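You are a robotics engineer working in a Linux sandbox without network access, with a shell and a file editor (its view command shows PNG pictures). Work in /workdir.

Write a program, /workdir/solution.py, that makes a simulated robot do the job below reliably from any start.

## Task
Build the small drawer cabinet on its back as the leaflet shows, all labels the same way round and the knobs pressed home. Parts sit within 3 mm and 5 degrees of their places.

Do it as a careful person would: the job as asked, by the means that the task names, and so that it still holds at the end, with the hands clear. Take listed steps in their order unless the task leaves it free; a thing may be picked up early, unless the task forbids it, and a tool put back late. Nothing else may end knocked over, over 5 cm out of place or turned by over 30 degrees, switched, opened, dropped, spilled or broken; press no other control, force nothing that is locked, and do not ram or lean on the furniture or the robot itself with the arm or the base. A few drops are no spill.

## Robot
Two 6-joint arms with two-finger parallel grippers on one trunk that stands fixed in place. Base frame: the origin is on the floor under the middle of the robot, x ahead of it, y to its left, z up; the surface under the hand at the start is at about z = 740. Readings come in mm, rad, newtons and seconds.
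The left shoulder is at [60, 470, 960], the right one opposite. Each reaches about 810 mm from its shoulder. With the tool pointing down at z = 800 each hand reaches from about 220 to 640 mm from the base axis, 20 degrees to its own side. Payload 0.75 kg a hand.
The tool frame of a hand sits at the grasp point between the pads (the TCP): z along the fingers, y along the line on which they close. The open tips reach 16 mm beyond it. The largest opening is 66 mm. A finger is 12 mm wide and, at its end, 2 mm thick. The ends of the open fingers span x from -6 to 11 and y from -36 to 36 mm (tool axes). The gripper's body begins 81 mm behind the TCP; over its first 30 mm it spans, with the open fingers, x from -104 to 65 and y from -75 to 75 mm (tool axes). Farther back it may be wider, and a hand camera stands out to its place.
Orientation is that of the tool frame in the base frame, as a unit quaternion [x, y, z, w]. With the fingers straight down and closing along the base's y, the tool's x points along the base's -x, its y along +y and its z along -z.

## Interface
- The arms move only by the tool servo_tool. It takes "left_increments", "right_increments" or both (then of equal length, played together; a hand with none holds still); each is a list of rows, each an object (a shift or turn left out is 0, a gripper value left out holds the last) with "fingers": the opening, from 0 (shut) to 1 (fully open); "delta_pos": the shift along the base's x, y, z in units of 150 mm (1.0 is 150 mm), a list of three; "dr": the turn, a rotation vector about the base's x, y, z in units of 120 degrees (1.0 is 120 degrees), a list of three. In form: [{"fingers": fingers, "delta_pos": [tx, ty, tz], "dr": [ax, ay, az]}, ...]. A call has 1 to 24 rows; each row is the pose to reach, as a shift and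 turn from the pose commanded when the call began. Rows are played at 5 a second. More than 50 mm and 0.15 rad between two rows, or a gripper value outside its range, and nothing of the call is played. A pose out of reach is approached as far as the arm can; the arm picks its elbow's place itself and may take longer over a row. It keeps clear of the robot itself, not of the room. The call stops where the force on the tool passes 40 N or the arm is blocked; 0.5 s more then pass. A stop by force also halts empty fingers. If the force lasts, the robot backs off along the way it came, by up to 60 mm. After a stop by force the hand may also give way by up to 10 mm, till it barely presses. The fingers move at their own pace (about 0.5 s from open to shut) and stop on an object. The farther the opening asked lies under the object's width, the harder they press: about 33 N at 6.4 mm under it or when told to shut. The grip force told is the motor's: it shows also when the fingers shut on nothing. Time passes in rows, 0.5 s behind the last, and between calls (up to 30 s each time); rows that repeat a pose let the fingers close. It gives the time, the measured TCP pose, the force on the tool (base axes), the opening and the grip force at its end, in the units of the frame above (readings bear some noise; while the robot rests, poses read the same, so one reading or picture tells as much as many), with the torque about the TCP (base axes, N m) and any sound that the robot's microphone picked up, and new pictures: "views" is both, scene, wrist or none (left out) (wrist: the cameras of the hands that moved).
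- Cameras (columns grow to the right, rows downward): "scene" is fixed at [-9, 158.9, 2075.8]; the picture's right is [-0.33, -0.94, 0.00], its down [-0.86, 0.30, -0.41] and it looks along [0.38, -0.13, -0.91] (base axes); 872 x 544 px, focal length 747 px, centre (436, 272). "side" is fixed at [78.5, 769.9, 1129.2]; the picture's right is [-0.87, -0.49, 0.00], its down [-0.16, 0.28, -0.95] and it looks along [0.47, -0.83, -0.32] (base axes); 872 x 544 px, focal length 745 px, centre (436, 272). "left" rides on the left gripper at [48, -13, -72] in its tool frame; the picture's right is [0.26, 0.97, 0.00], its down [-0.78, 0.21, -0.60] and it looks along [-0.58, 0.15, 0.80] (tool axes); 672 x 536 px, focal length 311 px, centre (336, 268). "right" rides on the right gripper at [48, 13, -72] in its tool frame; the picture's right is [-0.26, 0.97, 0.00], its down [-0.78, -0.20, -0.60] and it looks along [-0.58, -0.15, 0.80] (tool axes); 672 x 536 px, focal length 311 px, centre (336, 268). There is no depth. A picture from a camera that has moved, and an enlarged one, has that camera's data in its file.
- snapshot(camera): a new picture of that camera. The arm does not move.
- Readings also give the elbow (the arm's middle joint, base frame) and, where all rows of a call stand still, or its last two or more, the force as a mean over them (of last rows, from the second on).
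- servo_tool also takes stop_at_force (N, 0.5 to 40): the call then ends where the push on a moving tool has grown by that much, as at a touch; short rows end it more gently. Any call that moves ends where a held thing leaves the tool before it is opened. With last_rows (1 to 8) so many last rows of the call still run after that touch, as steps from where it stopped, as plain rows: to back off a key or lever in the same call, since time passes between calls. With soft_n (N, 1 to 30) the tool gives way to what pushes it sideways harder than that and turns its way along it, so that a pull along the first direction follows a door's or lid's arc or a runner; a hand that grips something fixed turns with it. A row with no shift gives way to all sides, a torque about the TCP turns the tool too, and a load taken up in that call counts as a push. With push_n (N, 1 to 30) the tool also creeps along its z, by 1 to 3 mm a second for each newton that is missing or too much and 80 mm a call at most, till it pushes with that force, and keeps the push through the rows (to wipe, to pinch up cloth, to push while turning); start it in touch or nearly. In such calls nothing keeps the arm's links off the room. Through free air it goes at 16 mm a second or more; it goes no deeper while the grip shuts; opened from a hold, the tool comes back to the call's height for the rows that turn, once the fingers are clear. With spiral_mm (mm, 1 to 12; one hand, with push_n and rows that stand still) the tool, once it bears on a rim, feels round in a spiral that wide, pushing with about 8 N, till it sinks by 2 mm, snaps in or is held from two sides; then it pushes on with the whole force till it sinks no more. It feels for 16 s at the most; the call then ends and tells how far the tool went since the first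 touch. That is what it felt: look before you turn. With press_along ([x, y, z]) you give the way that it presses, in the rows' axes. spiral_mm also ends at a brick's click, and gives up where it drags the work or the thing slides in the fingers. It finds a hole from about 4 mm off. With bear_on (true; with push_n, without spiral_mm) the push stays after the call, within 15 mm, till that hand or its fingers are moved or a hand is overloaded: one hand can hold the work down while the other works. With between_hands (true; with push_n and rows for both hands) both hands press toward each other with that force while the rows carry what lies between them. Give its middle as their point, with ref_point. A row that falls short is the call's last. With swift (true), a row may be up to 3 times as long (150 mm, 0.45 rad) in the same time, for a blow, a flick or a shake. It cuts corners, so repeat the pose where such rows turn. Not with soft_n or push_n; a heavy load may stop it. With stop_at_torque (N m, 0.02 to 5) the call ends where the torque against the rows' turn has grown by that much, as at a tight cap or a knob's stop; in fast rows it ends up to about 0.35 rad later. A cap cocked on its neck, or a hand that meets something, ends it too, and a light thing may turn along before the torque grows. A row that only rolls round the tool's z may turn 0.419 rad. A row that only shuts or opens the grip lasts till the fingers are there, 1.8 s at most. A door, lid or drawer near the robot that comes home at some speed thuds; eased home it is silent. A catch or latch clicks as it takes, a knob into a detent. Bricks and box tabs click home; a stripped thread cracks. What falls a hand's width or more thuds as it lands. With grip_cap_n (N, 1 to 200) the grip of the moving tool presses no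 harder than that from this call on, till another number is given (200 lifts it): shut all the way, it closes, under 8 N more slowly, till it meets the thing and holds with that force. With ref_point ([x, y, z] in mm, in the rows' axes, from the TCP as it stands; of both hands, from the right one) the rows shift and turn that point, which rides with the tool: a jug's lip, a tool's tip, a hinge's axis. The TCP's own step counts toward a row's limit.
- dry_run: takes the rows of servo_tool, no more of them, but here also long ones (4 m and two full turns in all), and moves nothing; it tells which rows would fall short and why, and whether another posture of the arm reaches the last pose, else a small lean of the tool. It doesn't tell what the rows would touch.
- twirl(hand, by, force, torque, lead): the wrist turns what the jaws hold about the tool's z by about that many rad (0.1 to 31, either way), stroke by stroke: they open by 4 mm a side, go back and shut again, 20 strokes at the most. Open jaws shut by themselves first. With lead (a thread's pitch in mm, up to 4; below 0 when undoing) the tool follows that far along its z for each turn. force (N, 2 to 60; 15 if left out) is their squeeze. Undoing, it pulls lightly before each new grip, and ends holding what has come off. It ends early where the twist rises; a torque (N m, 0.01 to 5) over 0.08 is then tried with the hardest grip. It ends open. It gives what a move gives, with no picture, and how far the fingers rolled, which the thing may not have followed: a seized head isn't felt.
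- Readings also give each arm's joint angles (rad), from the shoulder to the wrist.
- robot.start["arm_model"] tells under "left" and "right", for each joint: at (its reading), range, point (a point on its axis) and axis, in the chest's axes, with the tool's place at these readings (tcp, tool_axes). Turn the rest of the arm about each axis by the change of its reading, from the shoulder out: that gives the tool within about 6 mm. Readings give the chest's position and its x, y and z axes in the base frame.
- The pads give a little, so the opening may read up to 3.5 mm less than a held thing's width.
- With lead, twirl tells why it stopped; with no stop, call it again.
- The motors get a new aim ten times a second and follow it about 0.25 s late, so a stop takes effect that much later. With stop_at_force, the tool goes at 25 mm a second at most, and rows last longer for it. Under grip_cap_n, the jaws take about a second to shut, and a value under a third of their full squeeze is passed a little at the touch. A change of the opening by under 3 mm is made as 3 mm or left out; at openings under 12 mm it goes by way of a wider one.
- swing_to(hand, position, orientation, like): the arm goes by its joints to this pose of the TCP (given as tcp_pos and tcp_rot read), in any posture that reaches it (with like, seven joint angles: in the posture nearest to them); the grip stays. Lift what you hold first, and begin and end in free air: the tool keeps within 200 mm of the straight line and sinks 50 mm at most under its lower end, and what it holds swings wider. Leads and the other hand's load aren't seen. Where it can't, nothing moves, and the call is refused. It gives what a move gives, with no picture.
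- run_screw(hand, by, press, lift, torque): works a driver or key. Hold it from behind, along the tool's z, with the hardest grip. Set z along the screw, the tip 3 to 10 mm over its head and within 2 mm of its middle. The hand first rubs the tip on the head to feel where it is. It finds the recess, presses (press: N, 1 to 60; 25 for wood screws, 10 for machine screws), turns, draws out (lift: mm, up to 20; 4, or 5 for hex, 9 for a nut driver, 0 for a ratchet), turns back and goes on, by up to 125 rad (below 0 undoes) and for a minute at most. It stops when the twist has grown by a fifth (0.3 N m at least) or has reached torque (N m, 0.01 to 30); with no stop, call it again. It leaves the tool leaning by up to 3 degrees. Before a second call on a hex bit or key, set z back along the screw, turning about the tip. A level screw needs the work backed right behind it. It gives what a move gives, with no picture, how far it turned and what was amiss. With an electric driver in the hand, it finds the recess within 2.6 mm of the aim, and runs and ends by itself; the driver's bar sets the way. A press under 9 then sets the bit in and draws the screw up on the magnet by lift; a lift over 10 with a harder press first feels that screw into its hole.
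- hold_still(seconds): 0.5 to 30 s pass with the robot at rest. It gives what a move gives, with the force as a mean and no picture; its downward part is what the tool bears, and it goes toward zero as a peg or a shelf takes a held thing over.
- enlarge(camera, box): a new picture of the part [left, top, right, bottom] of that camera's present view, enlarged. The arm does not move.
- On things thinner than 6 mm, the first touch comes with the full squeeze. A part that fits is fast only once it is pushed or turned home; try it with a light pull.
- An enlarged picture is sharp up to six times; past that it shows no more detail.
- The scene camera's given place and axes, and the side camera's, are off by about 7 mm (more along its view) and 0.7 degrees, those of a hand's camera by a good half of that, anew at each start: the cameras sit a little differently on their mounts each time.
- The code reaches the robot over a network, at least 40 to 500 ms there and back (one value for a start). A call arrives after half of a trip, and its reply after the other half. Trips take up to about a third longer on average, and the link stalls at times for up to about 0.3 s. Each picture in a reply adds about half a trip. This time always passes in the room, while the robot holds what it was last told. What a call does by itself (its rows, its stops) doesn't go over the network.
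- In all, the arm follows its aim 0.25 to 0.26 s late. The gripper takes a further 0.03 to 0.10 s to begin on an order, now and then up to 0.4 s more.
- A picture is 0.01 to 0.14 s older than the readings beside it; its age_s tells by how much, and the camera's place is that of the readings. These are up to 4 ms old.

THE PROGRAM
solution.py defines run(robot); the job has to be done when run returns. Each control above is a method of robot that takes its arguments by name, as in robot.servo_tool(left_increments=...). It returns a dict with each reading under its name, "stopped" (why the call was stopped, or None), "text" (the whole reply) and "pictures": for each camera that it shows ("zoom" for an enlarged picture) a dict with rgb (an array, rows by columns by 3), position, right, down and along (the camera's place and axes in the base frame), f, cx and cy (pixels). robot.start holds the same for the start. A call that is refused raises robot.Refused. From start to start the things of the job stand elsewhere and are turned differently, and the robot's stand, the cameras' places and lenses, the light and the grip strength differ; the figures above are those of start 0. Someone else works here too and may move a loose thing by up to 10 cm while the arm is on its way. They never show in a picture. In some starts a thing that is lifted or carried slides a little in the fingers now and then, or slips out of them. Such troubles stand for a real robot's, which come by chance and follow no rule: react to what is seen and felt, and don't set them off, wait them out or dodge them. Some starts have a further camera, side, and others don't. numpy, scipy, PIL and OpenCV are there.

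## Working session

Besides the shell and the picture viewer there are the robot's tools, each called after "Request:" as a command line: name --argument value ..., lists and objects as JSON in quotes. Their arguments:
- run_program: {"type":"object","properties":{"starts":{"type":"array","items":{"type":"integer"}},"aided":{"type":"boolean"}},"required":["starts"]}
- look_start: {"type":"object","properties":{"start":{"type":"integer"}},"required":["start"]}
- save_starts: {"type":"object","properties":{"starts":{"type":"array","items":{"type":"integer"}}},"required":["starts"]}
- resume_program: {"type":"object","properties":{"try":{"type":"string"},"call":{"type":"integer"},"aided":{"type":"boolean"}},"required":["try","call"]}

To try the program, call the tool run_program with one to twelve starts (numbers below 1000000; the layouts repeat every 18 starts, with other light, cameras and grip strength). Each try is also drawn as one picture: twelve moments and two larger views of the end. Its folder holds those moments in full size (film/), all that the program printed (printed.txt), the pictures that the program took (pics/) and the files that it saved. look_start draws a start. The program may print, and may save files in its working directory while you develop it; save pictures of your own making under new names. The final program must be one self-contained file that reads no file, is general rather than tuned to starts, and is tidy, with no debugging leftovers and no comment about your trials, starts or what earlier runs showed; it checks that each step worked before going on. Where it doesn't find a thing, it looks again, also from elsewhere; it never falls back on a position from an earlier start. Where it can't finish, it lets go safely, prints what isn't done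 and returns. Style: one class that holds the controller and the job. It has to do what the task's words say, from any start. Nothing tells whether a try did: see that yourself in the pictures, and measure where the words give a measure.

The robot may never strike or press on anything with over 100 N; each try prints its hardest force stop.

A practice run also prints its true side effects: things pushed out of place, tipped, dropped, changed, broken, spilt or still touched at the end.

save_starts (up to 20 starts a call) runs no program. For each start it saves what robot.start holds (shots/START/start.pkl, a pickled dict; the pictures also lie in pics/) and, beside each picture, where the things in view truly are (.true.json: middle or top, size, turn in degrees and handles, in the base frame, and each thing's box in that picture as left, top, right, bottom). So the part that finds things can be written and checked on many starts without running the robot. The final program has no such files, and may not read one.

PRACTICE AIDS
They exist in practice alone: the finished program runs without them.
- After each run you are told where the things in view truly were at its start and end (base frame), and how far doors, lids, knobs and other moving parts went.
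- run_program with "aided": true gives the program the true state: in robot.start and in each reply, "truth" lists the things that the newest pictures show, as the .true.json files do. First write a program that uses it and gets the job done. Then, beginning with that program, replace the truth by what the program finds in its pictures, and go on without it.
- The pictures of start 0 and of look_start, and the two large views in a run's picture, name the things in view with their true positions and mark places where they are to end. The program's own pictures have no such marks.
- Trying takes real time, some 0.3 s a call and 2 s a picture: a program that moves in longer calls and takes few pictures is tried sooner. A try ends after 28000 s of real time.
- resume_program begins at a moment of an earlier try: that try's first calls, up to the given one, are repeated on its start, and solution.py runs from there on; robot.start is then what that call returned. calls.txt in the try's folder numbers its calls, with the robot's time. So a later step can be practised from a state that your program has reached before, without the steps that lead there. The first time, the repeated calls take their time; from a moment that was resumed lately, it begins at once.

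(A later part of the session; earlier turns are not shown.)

```bash
cd /workdir && cat p/c_arm.py p/d_see.py
```

```text
class CabinetBuilder:
    """The controller of both arms, and the job."""

    def __init__(self, robot):
        self.robot = robot
        self.random = np.random.default_rng(0)
        self.left, self.right = self.arms = [self.make_arm(name) for name in ("left", "right")]
        self.things = []
        self.room = np.concatenate([ROBOT_BODY, WALL, boxes((180, 1000, -900, 900, 700, TABLE))])
        self.unexplored = boxes((180, 1000, -900, 900, TABLE, TABLE + 125), (580, 1000, -900, 900, TABLE, 1100))
        self.board = self.rack = self.tray = self.table_edge = self.site = self.last_grip = self.botched = None
        self.done, self.moves, self.snapped = [], Counter(), False
        self.sightings, self.album = [], []
        self.read(robot.start)
        for arm in self.arms:
            picture = robot.start["pictures"][arm.name]
            arm.aim, arm.sent = arm.q, self.order(arm, arm.q)
            arm.mount = arm.told_mount = inv(arm.tool.local) @ self.camera_pose(picture)
            arm.lens, arm.frame = self.lens(picture), np.array(picture["rgb"].shape[1::-1])

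    # ------------------------------------------------------------------------ frames

    @staticmethod
    def node(local, parent=None, **more):
        return Record(local=local, parent=parent, **more)

    def world(self, node, view=None):
        """The node's pose in the base frame: now, or with the hands where they were in a view."""
        if node.parent is not None:
            return self.world(node.parent, view) @ node.local
        hand = next((arm.name for arm in self.arms if arm.tool is node), None)
        return view.hands[hand] if view and hand else node.local

    def attach(self, node, parent):
        T = self.world(node)
        node.local, node.parent = T if parent is None else inv(self.world(parent)) @ T, parent

    def rides_on(self, node, carrier):
        return node is not None and (node is carrier or self.rides_on(node.parent, carrier))

    def add_thing(self, name, shape, T):
        self.things.append(self.node(T, name=name, shape=shape))
        return self.things[-1]

    def named(self, name):
        return next((t for t in self.things if t.name == name), None)

    # ------------------------------------------------------------------------ kinematics
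    # Joint angles q are the true ones: the motors' readings plus the calibrated offsets.

    def make_arm(self, name):
        model, chest = self.robot.start["arm_model"][name], np.array(self.robot.start["chest position"])
        angles, axes, points, limits = (np.array(model[k], float)[JOINTS] for k in ("at", "axis", "point", "range"))
        arm = Record(name=name, axes=axes / norm(axes)[:, None], points=points + chest, limits=limits,
                     offsets=np.zeros(6), base=np.eye(4), tool=self.node(np.eye(4)), held=None, grip=None,
                     sag=np.zeros(6), slack=np.zeros(6), in_step=False, fingers=FULL_OPENING, tips_sighting=None)
        links = self.links(arm, -angles)
        # With all angles at zero the arm stands straight up, every axis along one of the base's.
        arm.zero = links[5] @ pose(np.transpose(model["tool_axes"]), model["tcp"] + chest)
        arm.axes = np.round([L[:3, :3] @ a for L, a in zip(links, arm.axes)])
        arm.points = np.array([apply(L, p)[0] for L, p in zip(links, arm.points)])
        arm.points[:, 1], arm.points[3:, 0] = arm.points[0, 1], arm.points[2, 0]
        arm.zero = pose(np.round(arm.zero[:3, :3]), (*arm.points[5, :2], arm.zero[2, 3]))
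        arm.shoulder = arm.points[1]
        arm.limbs = pose(place=arm.shoulder) @ boxes((-35, 45, -45, 45, 80, 320), (25, 95, -40, 40, 270, 610))
        return arm

    @staticmethod
    def links(arm, q):
        T, links = np.eye(4), []
        for k in range(6):
            axes = spin(q[..., k, None] * arm.axes[k])
            T = T @ pose(axes, arm.points[k] - axes @ arm.points[k])
            links.append(T)
        return links

    def forward(self, arm, q):
        return self.links(arm, q)[5] @ arm.zero

    def inverse(self, arm, T):
        """The angles for a pose, elbow up and wrist bent down."""
        motion = T @ inv(arm.zero)
        upper, fore = arm.points[2] - arm.shoulder, arm.points[4] - arm.points[2]
        wrist = apply(motion, arm.points[4])[..., 0, :] - arm.shoulder
        a, b, lean = norm(upper), norm(fore), np.arctan2(upper[0], upper[2])
        bend = np.arccos(np.clip((norm(wrist) ** 2 - a * a - b * b) / (2 * a * b), -1, 1))
        q = np.zeros(T.shape[:-2] + (6,))
        q[..., 0] = arm.axes[0, 2] * np.arctan2(wrist[..., 1], wrist[..., 0])
        q[..., 1] = (np.arctan2(norm(wrist[..., :2]), wrist[..., 2]) - lean
                     - np.arctan2(b * np.sin(bend), a + b * np.cos(bend)))
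        q[..., 2] = bend + lean - np.arctan2(fore[0], fore[2])
        basis = np.column_stack([arm.axes[3], arm.axes[4], np.cross(arm.axes[3], arm.axes[4])])
        M = basis.T @ (inv(self.links(arm, q)[2]) @ motion)[..., :3, :3] @ basis
        q[..., 3] = np.arctan2(M[..., 1, 0], -M[..., 2, 0])
        q[..., 4] = np.arctan2(np.hypot(M[..., 1, 0], M[..., 2, 0]), M[..., 0, 0])
        q[..., 5] = np.arctan2(M[..., 0, 1], M[..., 0, 2]) * np.sign(arm.axes[3] @ arm.axes[5])
        return q

    def angles(self, arm, T):
        return self.inverse(arm, inv(arm.base) @ T)

    def tool_at(self, arm, q):
        return arm.base @ self.forward(arm, q)

    @staticmethod
    def ease(arm, q):
        """Above 0 where the arm can take up these angles; 1 where it has plenty of room."""
        q = q - arm.offsets
        low, high = arm.limits[:, 0] + 0.07, arm.limits[:, 1] - 0.07
        low[[0, 2, 3, 4]], high[[0, 2, 3]] = (-1.0, 0.52, -2.0, 0.2), (1.9, 2.6, 2.0)
        return np.minimum((np.minimum(q - low, high - q) / (0.3, 0.3, 0.5, 0.3, 0.3, 0.3)).min(-1), 1)

    def ease_along(self, arm, qs):
        """The least ease along each list of angles; none where a joint would have to wrap round."""
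        return np.where(abs(np.diff(qs, axis=-2)).max((-1, -2)) < 2, self.ease(arm, qs).min(-1), -1)

    def other(self, arm):
        return self.left if arm is self.right else self.right

    # ------------------------------------------------------------------------ keeping clear

    @staticmethod
    def hand_boxes(opening):
        finger = FINGER + np.array([0, 0, 1, 1, 0, 0]) * opening / 2
        return np.concatenate([boxes(*finger, *finger * (1, 1, -1, -1, 1, 1)), PALM])

    def arm_boxes(self, arm, q, opening=None, load=None):
        links = self.links(arm, q)
        hand = self.hand_boxes(arm.opening if opening is None else opening)
        hand = hand if load is None else np.concatenate([hand, load])
        limbs = np.stack([links[1] @ arm.limbs[0], links[3] @ arm.limbs[1]], -3)
        return arm.base @ np.concatenate([(links[5] @ arm.zero)[..., None, :, :] @ hand, limbs], -3)

    def obstacles(self, arm=None, skip=()):
        some = [self.room, self.unexplored]
        some += [self.world(t) @ t.shape.hull for t in self.things
                 if not any(t is s for s in skip) and not (arm and t is arm.held)]
        if arm:
            some.append(self.arm_boxes(self.other(arm), self.other(arm).q))
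        return np.concatenate(some)

    @staticmethod
    def load(arm):
        return arm.held.local @ arm.held.shape.hull if arm.held else None

    def clearance(self, arm, qs):
        return gap(self.arm_boxes(arm, qs, load=self.load(arm)), self.obstacles(arm))

    # ------------------------------------------------------------------------ moving

    def read(self, reply):
        self.snapped |= "snap" in (reply.get("heard") or "")
        for arm in self.arms:
            told = pose(Rotation.from_quat(reply[arm.name + "_tcp_rot"]).as_matrix(), reply[arm.name + "_tcp_pos"])
            arm.q = self.inverse(arm, told) + arm.offsets
            arm.tool.local = self.tool_at(arm, arm.q)
            arm.opening = reply[arm.name + "_opening"]
        return reply

    def order(self, arm, q):
        """What to tell the motors so that they come to these angles, against sag and friction."""
        wrist = apply(self.links(arm, q)[2], arm.points[4])[0] - arm.shoulder
        load = np.array([1, norm(wrist[:2])])
        return q - arm.offsets + arm.sag + load @ SAG + load @ FRICTION * arm.slack

    def resync(self, arm):
        """Rows count from the commanded pose, which a stop changes; a swing sets it anew."""
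        sent = self.order(arm, arm.q)
        T = self.forward(arm, sent)
        try:
            self.read(self.robot.swing_to(hand=arm.name, position=at(T).tolist(),
                                          orientation=Rotation.from_matrix(T[:3, :3]).as_quat().tolist(),
                                          like=np.insert(sent, 2, 0).tolist()))
        except self.robot.Refused:
            return
        arm.sent, arm.aim, arm.in_step = sent, arm.q, True

    def play(self, arm, path, fingers=None, limit=45.0, **options):
        """Runs through these joint angles, leading each joint by its sag and friction, in rows of limited length."""
        rows = [arm.sent]
        for q in path:
            arm.slack = np.clip(arm.slack + (q - arm.aim) / 0.001, -1, 1)
            arm.aim = q
            sent = self.order(arm, q)
            step = untwist(inv(self.forward(arm, rows[-1])) @ self.forward(arm, sent))
            count = int(max(norm(step[:3]) / limit, norm(step[3:]) / 0.135)) + 1
            rows += list(np.linspace(rows[-1], sent, count + 1)[1:])
        rows = rows[1:]
        if fingers is not None:
            arm.fingers = float(np.clip(fingers, 0, FULL_OPENING))
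        for chunk in np.array_split(np.array(rows), -(-len(rows) // 24)):
            origin, poses = self.forward(arm, arm.sent), self.forward(arm, chunk)
            shifts, turns = (at(poses) - at(origin)) / 150, unspin(poses[:, :3, :3] @ origin[:3, :3].T) / np.radians(120)
            increments = [dict(delta_pos=s.tolist(), dr=t.tolist(), fingers=arm.fingers / FULL_OPENING)
                          for s, t in zip(shifts, turns)]
            reply = self.read(self.robot.servo_tool(**{arm.name + "_increments": increments}, **options))
            arm.sent = chunk[-1]
            if reply["stopped"]:
                arm.sent, arm.aim, arm.slack, arm.in_step = arm.q - arm.offsets, arm.q, np.zeros(6), False
                raise Setback(f"the {arm.name} arm was stopped: {reply['stopped']}")
        return reply

    def learn_sag(self, arm):
        """In free air, what the joints lag by beyond the model is further sag."""
        arm.sag = np.clip(arm.sag + 0.6 * (arm.sent - self.order(arm, arm.q)), -0.02, 0.02)
        arm.aim = arm.q

    def joint_steps(self, arm, stations, stride=32.0):
        path = []
        for a, b in zip(stations, stations[1:]):
            poses = self.forward(arm, np.linspace(a, b, 13))
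            steps = untwist(inv(poses[:-1]) @ poses[1:])
            count = int(12 * max(norm(steps[:, :3]).max() / stride, norm(steps[:, 3:]).max() * 280 / stride)) + 1
            path += list(np.linspace(a, b, count + 1)[1:])

    def raised(self, arm, q, height):
        T = self.tool_at(arm, q)
        inward = (arm.shoulder - at(T)) * (1, 1, 0)
        options = self.angles(arm, pose(place=height * (Z + np.outer((0.2, 0.6, 1.2), inward / norm(inward)))) @ T)
        return next((o for o in options if self.ease(arm, o) > 0), q)

    def route(self, arm, goal):
        """A clear way through joint space, or None."""
        ends = self.clearance(arm, np.array([arm.q, goal]))
        for attempt in range(60 if ends[1] > 0 else 0):
            height = (0, 25, 60, 110, 170)[attempt % 5]
            stations = [arm.q, self.raised(arm, arm.q, height), self.raised(arm, goal, height), goal]
            if attempt >= 5:
                via = (stations[1] + stations[2]) / 2 + self.random.normal(size=6) * (0.3, 0.25, 0.3, 0.2, 0.2, 0.5)
                if self.ease(arm, via) <= 0:
                    continue
                stations.insert(2, via)
            stations = stations if height else stations[:1] + stations[2:-2] + stations[-1:]
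            dense = self.joint_steps(arm, stations, 12.0)
            # Little room at either end is put up with only near that end.
            rows = np.maximum(np.arange(len(dense)) - 6, 0)
            need = np.minimum(np.where(rows, max(ends[0], 2) + rows, ends[0]), ends[1] + rows[::-1])
            need = np.minimum(need - 2, 18 if attempt < 40 else 10)
            if (self.clearance(arm, dense) >= need).all():
                return self.joint_steps(arm, stations)
        return None

    def travel(self, arm, goal, path=None):
        """Goes to these joint angles through free air."""
        if not arm.in_step:
            self.resync(arm)
        if path is None:
            self.make_way(arm, goal[None], 40)
            path = self.route(arm, goal)
        if path is None and not self.other(arm).held and self.park(self.other(arm)):
            path = self.route(arm, goal)
        if path is None:
            raise Setback(f"no clear way for the {arm.name} arm")
        path = list(path)
        if arm.held and len(path) > 2:
            path = [(2 * arm.q + path[0]) / 3] + path[:-1] + [(path[-2] + 2 * goal) / 3, goal]
        self.play(arm, path + [goal] * 2)
        self.learn_sag(arm)

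    def rest_angles(self, arm):
        return self.angles(arm, flat(300, arm.shoulder[1] * 0.85, 1010, 0) @ turn(Y, 180))

    def park(self, arm):
        """Takes the arm to its own side, high above the table. Tells whether it had to move."""
        if not arm.in_step:
            self.resync(arm)
        goal = self.rest_angles(arm)
        path = self.route(arm, goal) if abs(goal - arm.q).max() > 0.1 else None
        if path is not None:
            self.play(arm, path)
        return path is not None

    def make_way(self, arm, qs, distance):
        """Parks the other arm if it is empty and nearer than this to where the arm is going."""
        other = self.other(arm)
        if not other.held and gap(self.arm_boxes(arm, qs, load=self.load(arm)), self.arm_boxes(other, other.q)).min() < distance:
            self.park(other)

    def glide(self, arm, *stations, stride=8.0, free=True, **options):
        """Moves the tool along straight lines through these poses. In touch with something, give free=False."""
        poses = [self.tool_at(arm, arm.aim)]
        for T in stations:
            step = untwist(inv(poses[-1]) @ T)
            count = int(max(norm(step[:3]), 120 * norm(step[3:])) / stride) + 1
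            poses += list(between(poses[-1], T, np.arange(1, count + 1) / count))
        path = self.angles(arm, np.array(poses[1:] + poses[-1:]))
        if self.ease(arm, path).min() < min(self.ease(arm, np.array([arm.q, arm.aim])).min() - 0.05, -0.15):
            raise Setback(f"out of the {arm.name} arm's reach")
        self.make_way(arm, path, 15)
< truncated lines 291-299 >
...-1)
                   for L, axis, point in zip(arm.base @ np.array(self.links(arm, q)), arm.axes, arm.points)]
        return self.tool_at(arm, q + np.stack(torques, -1) / STIFFNESS)

    def settle(self, arm, T, points=np.zeros((1, 3)), tolerance=0.8, height=1.5):
        """In free air, corrects the tool's pose until these points of its frame are where T puts them."""
        for k in range(6):
            error = apply(arm.tool.local, points) - apply(T, points)
            if norm(error[:, :2]).max() < tolerance + 0.1 * k and abs(error[:, 2]).max() < height:
                return
            if k > 1 and norm(error).max() > 3 + height:
                arm.sag = np.zeros(6)
                raise Setback(f"something is in the {arm.name} hand's way")
            self.glide(arm, T)

    def set_fingers(self, arm, opening, **options):
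        return self.play(arm, [arm.aim] * 3, fingers=opening, **options)

    # ------------------------------------------------------------------------ pictures

    @staticmethod
    def camera_pose(picture):
        axes = np.column_stack([picture["right"], picture["down"], picture["along"]])
        return pose(spin(unspin(axes)), picture["position"])

    @staticmethod
    def lens(picture):
        return np.array([[picture["f"], 0, picture["cx"] - 0.5], [0, picture["f"], picture["cy"] - 0.5], [0, 0, 1]])

    @staticmethod
    def project(lens, camera, points):
        rays = apply(inv(camera), points) @ lens.T
        return rays[..., :2] / np.maximum(rays[..., 2:], 1.0)

    def shoot(self, arm, points=None):
        """A view from the arm's camera, enlarged around these points if any are given."""
        share = 1.0
        if points is not None:
            pixels = np.clip(self.project(arm.lens, arm.tool.local @ arm.mount, points), 0, arm.frame)
            share = max(((np.ptp(pixels, axis=0) + 30) / arm.frame).max(), 0.25)
        if share < 0.85:
            size = arm.frame * share
            corner = np.clip((pixels.min(0) + pixels.max(0) - size) / 2, 0, arm.frame - size)
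            box = np.r_[corner, corner + size].astype(int).tolist()
            picture = self.robot.enlarge(camera=arm.name, box=box)["pictures"]["zoom"]
        else:
            picture = self.robot.snapshot(camera=arm.name)["pictures"][arm.name]
        told = self.inverse(arm, self.camera_pose(picture) @ inv(arm.told_mount))
        arm.q = told + arm.offsets
        arm.tool.local = self.tool_at(arm, arm.q)
        lens = self.lens(picture)
        zoom = lens[0, 0] / arm.lens[0, 0]
        rgb = np.asarray(picture["rgb"], np.uint8)
        arms = [np.delete(self.arm_boxes(arm, arm.q), -4, 0), self.arm_boxes(self.other(arm), self.other(arm).q)]
        return self.node(arm.tool.local @ arm.mount, arm=arm, rgb=rgb, lens=lens, zoom=zoom, told=told,
                         hands={a.name: a.tool.local for a in self.arms},
                         smooth=cv2.GaussianBlur(rgb.astype(np.float32), (0, 0), 0.7),
                         screens=grown(np.concatenate(arms), 1.0))

    def look(self, arm, points, azimuths=range(0, 360, 30), elevations=(55, 70, 85), distances=(220, 280),
             cost=None, share=0.8):
        """Takes the hand's camera to where it sees most of these points, and returns its view."""
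        centre = (points.min(0) + points.max(0)) / 2
        azimuth, elevation, distance, roll = grid(azimuths, elevations, distances, range(0, 360, 20))
        cameras = (flat(*centre, azimuth) @ turn(Y, 90 - elevation) @ shift(z=distance)
                   @ turn(X, 180) @ turn(Z, roll) @ turn(X, -19))
        qs = self.angles(arm, cameras @ inv(arm.mount))
        pixels = self.project(arm.lens, cameras, points)
        framed = ((pixels > 12) & (pixels < arm.frame - 12)).all(-1)
        costs = (abs(qs - arm.q) * (1, 1, 1, 0.5, 0.5, 0.25)).sum(1) if cost is None else cost(qs, cameras)
        costs = costs + 3 * (1 - framed.mean(1)) - 0.5 * self.ease(arm, qs)
        options = np.nonzero((self.ease(arm, qs) > 0.05) & (framed.mean(1) >= share))[0]
        options = options[np.argsort(costs[options])][:1500]
        solid = [self.world(t) @ t.shape.solid for t in self.things]
        solid.append(self.arm_boxes(self.other(arm), self.other(arm).q))
        ranked = []
        for some in np.array_split(options, len(options) // 50 + 1):
            if len(ranked) >= 25 or not len(some):
                break
            for k in some[self.clearance(arm, qs[some]) > 20]:
                screens = np.concatenate(solid + [np.delete(self.arm_boxes(arm, qs[k]), -4, 0)])
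                seen = (framed[k] & ~hidden(at(cameras[k]), points, screens)).mean()
                if seen >= share:
                    ranked.append((costs[k] - 3 * seen, k))
        for _, k in sorted(ranked)[:3]:
            path = self.route(arm, qs[k])
            if path is not None:
                self.travel(arm, qs[k], path)
                return self.shoot(arm)
        return None

    # ------------------------------------------------------------------------ fitting edges

    def edge_samples(self, view, thing, screens, width):
        """Searches the picture across each visible bit of the thing's edges."""
        camera, shape, T = self.world(view), thing.shape, self.world(thing, view)
        shape = knob_outline(at(inv(T) @ camera)) if shape is KNOB else shape
        points = apply(T, shape.points)
        pixels = self.project(view.lens, camera, points)
        keep = np.nonzero(((pixels > 3) & (pixels < np.array(view.rgb.shape[1::-1]) - 4)).all(1))[0]
        keep = keep[~hidden(at(camera), points[keep], screens)]
        if not len(keep):
            return None
        points, pixels = points[keep], pixels[keep]
        along, bright = (self.project(view.lens, camera, points + 0.1 * d[keep] @ T[:3, :3].T) - pixels
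                         for d in (shape.along, shape.bright))
        along /= norm(along)[:, None] + 1e-12
        across = along[:, ::-1] * (1, -1)
        sign = np.sign((bright * across).sum(1))[:, None]
        steps = np.arange(-width - 1, width + 2)
        profile = 0
        for aside in (-1.5, 0, 1.5):
            line = (pixels[:, None] + steps[:, None] * across[:, None] + aside * along[:, None]).astype(np.float32)
            profile = profile + cv2.remap(view.smooth, line, None, cv2.INTER_LINEAR, borderMode=cv2.BORDER_REPLICATE)
        slope = (profile[:, 2:] - profile[:, :-2]) / 6
        slope = np.where(sign != 0, np.maximum(slope.mean(2) * sign, 0), np.sqrt((slope ** 2).mean(2)))
        before, after = np.roll(slope, 1, 1), np.roll(slope, -1, 1)
        peak = (slope >= before) & (slope > after) & (slope > 2.5)
        peak[:, [0, -1]] = False
        place = steps[1:-1] + peak * 0.5 * (before - after) / np.minimum(before - 2 * slope + after, -1e-6)
        index = np.arange(2 * width + 1)
        lower = np.maximum.accumulate(np.where(peak, index, -999), 1)
        upper = np.minimum.accumulate(np.where(peak, index, 999)[:, ::-1], 1)[:, ::-1]
        nearest = np.clip(np.where(index - lower <= upper - index, lower, upper), 0, 2 * width)
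        local = apply(inv(camera), points)
        pull = np.c_[across, -(across * local[:, :2]).sum(1) / local[:, 2]] * view.lens[0, 0] / local[:, 2:]
        return Record(view=view, thing=thing, index=keep, points=points, pull=pull @ camera[:3, :3].T,
                      place=np.take_along_axis(place, nearest, 1),
                      weight=np.take_along_axis(peak * slope / (slope + 10), nearest, 1))

    def fit(self, views, things, free, rounds=NEAR, hiding=None):
        """Moves the free nodes, given with their freedoms, until the things' edges match the views.

        Leaves in each thing the share of its visible edges that match, and returns the information matrix.
        """
        priors = [node.local for node, _ in free]
        sigma = np.concatenate([s for _, s in free])
        stiffness = np.diag(sigma ** -2.0)
        everything = {id(t): t for t in [*(self.things if hiding is None else hiding), *things]}.values()
        for thing in things:
            thing.match, thing.shown = 0.0, 0
        for width, guesses, spread, tolerances in rounds:
            found = []
            for view in views:
                screens = np.concatenate([self.world(t, view) @ t.shape.solid for t in everything] + [view.screens])
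                found += [s for s in (self.edge_samples(view, t, screens, width) for t in things) if s]
            if not found:
                return stiffness
            J = np.vstack([np.hstack([
                (self.rides_on(s.thing, node) - self.rides_on(s.view, node))
                * np.hstack([s.pull @ T[:3, :3], np.cross(s.points - at(T), s.pull) @ T[:3, :3]])
                for node, T in ((n, self.world(n, s.view)) for n, _ in free)]) for s in found])
            place, weight = np.vstack([s.place for s in found]), np.vstack([s.weight for s in found])
            prior = np.concatenate([untwist(inv(node.local) @ p) for (node, _), p in zip(free, priors)])
            x = self.random.normal(size=(guesses, len(sigma))) * sigma * spread * (np.arange(guesses) > 0)[:, None]
            for tolerance in tolerances + (None,):
                moved = x @ J.T
                cell = np.arange(len(J)), np.clip(np.rint(moved).astype(int) + width, 0, 2 * width)
                miss, strength = place[cell] - moved, weight[cell]
                if tolerance:
                    w = strength * np.maximum(0, 1 - (miss / tolerance) ** 2) ** 2 / (tolerance ** 2 / 4 + 0.25)
                    information = np.array([(J.T * row) @ J for row in w]) + stiffness
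                    x = x + np.linalg.solve(information, ((w * miss) @ J + (prior - x) @ stiffness)[..., None])[..., 0]
            agreement = strength * np.maximum(0, 1 - (miss / tolerances[-1]) ** 2)
            best = (agreement.sum(1) - 0.5 * (((x - prior) / sigma) ** 2).sum(1)).argmax()
            for (node, _), six in zip(free, x[best].reshape(-1, 6)):
                node.local = node.local @ twist(six)
        owners = np.concatenate([[id(s.thing)] * len(s.points) for s in found])
        for thing in things:
            hits = agreement[best][owners == id(thing)] > 0.1
            thing.match, thing.shown = hits.sum() / max(len(hits), 1), len(hits)
        return information[best]

    def best_fit(self, views, thing, starts, enough):
        """Fits a thing from one start after the other (pose, freedom, rounds) till it matches well; keeps the best."""
        trials = []
        for thing.local, free, rounds in starts:
            self.fit(views, [thing], [(thing, free)], rounds)
            trials.append((thing.match, thing.local))
            if thing.match > enough:
                break
        thing.match, thing.local = max(trials, key=lambda trial: trial[0])

    # ------------------------------------------------------------------------ searching

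    def veiled(self, view, image, screens):
        """The image with what these boxes cover marked as unknown."""
        height, width = image.shape[:2]
        v, u = grid(np.arange(0, height, 4) + 1.5, np.arange(0, width, 4) + 1.5)
        camera = self.world(view)
        far = apply(camera, 900 * np.c_[u, v, np.ones(len(u))] @ np.linalg.inv(view.lens).T)
        mask = hidden(at(camera), far, screens).reshape(-(-height // 4), -1).repeat(4, 0).repeat(4, 1)
        mask = cv2.dilate(mask[:height, :width].astype(np.uint8), np.ones((5, 5), np.uint8))
        return np.where(mask, np.nan, image).astype(np.float32)

    def brightness(self, view, blur):
        red = cv2.GaussianBlur(view.smooth[..., 0], (0, 0), blur * view.zoom)
        return self.veiled(view, 2.5 * np.log(red + 10), view.screens)

    @staticmethod
    def hues(view):
        red, green, blue = np.log(np.moveaxis(view.smooth, -1, 0) + 5)
        return np.dstack([red - green, blue - green, green])

    def tinted(self, views, name, things=(), blur=1.0):
        """For each view, where it shows this colour (0 to 1). What the robot or these things cover is unknown."""
        images = []
        for view in views:
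            hues = self.hues(view) - view.arm.table_hue
            inside = [(np.minimum(hues - bounds[::2], bounds[1::2] - hues) / (0.06, 0.06, 0.15)).min(-1)
                      for bounds in np.array(TINTS[name], np.float32)]
            image = cv2.GaussianBlur(np.clip(np.max(inside, 0) + 0.5, 0, 1), (0, 0), blur)
            covers = [self.world(t, view) @ t.shape.hull for t in things]
            images.append(self.veiled(view, image, np.concatenate([view.screens] + covers)))
        return images

    def share(self, views, images, points):
        """For each point, the images' mean value, drawn toward zero where few views show it."""
        poses = pose(place=points)
        values = np.array([self.lookup(view, image, poses, np.zeros((1, 3)))[:, 0] for view, image in zip(views, images)])
        return np.nansum(values, 0) / (np.isfinite(values).sum(0) + 0.5)

    def lookup(self, view, image, poses, points):
        """The image's values where the points of each pose appear."""
        if len(poses) > 8000:
            return np.vstack([self.lookup(view, image, poses[k:k + 8000], points) for k in range(0, len(poses), 8000)])
        cameras = (view.lens @ (inv(self.world(view)) @ poses)[:, :3]).astype(np.float32)
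        rays = (cameras.reshape(-1, 4) @ np.c_[points, np.ones(len(points))].T.astype(np.float32))
        rays = rays.reshape(len(poses), 3, -1)
        depth = np.maximum(rays[:, 2], 1)
        return cv2.remap(image, rays[:, 0] / depth, rays[:, 1] / depth, cv2.INTER_NEAREST, borderValue=np.nan)

    def contrast(self, views, images, poses, pairs):
        """For each pose, how much brighter the first point of each pair is than the second (-1 to 1)."""
        total = np.zeros(len(poses))
        for view, image in zip(views, images):
            values = self.lookup(view, image, poses, pairs.reshape(-1, 3))
            total += np.nansum(np.clip(values[:, ::2] - values[:, 1::2], -1, 1), 1)
        return total / len(pairs) / len(views)

    def climb(self, score, T, sigma, rounds=7, count=200):
        """Improves a pose by random steps that shrink."""
        for k in range(rounds):
            steps = self.random.normal(size=(count, 6)) * sigma * 0.7 ** k
            steps[0] = 0
            values = score(T @ twist(steps))
            T = T @ twist(steps[values.argmax()])
        return T, values.max()

    def peaks(self, score, poses, sigma, wanted, **options):
        """The best few distinct poses, improved, with their scores, best first."""
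        values, found = score(poses), []
        for _ in range(wanted):
            best = poses[values.argmax()]
            values[(norm(at(poses) - at(best)) < 25) & (norm((poses - best)[:, :3, 0]) < 0.4)] = -np.inf
            found.append(self.climb(score, best, sigma, **options))
        return sorted(found, key=lambda f: -f[1])
```

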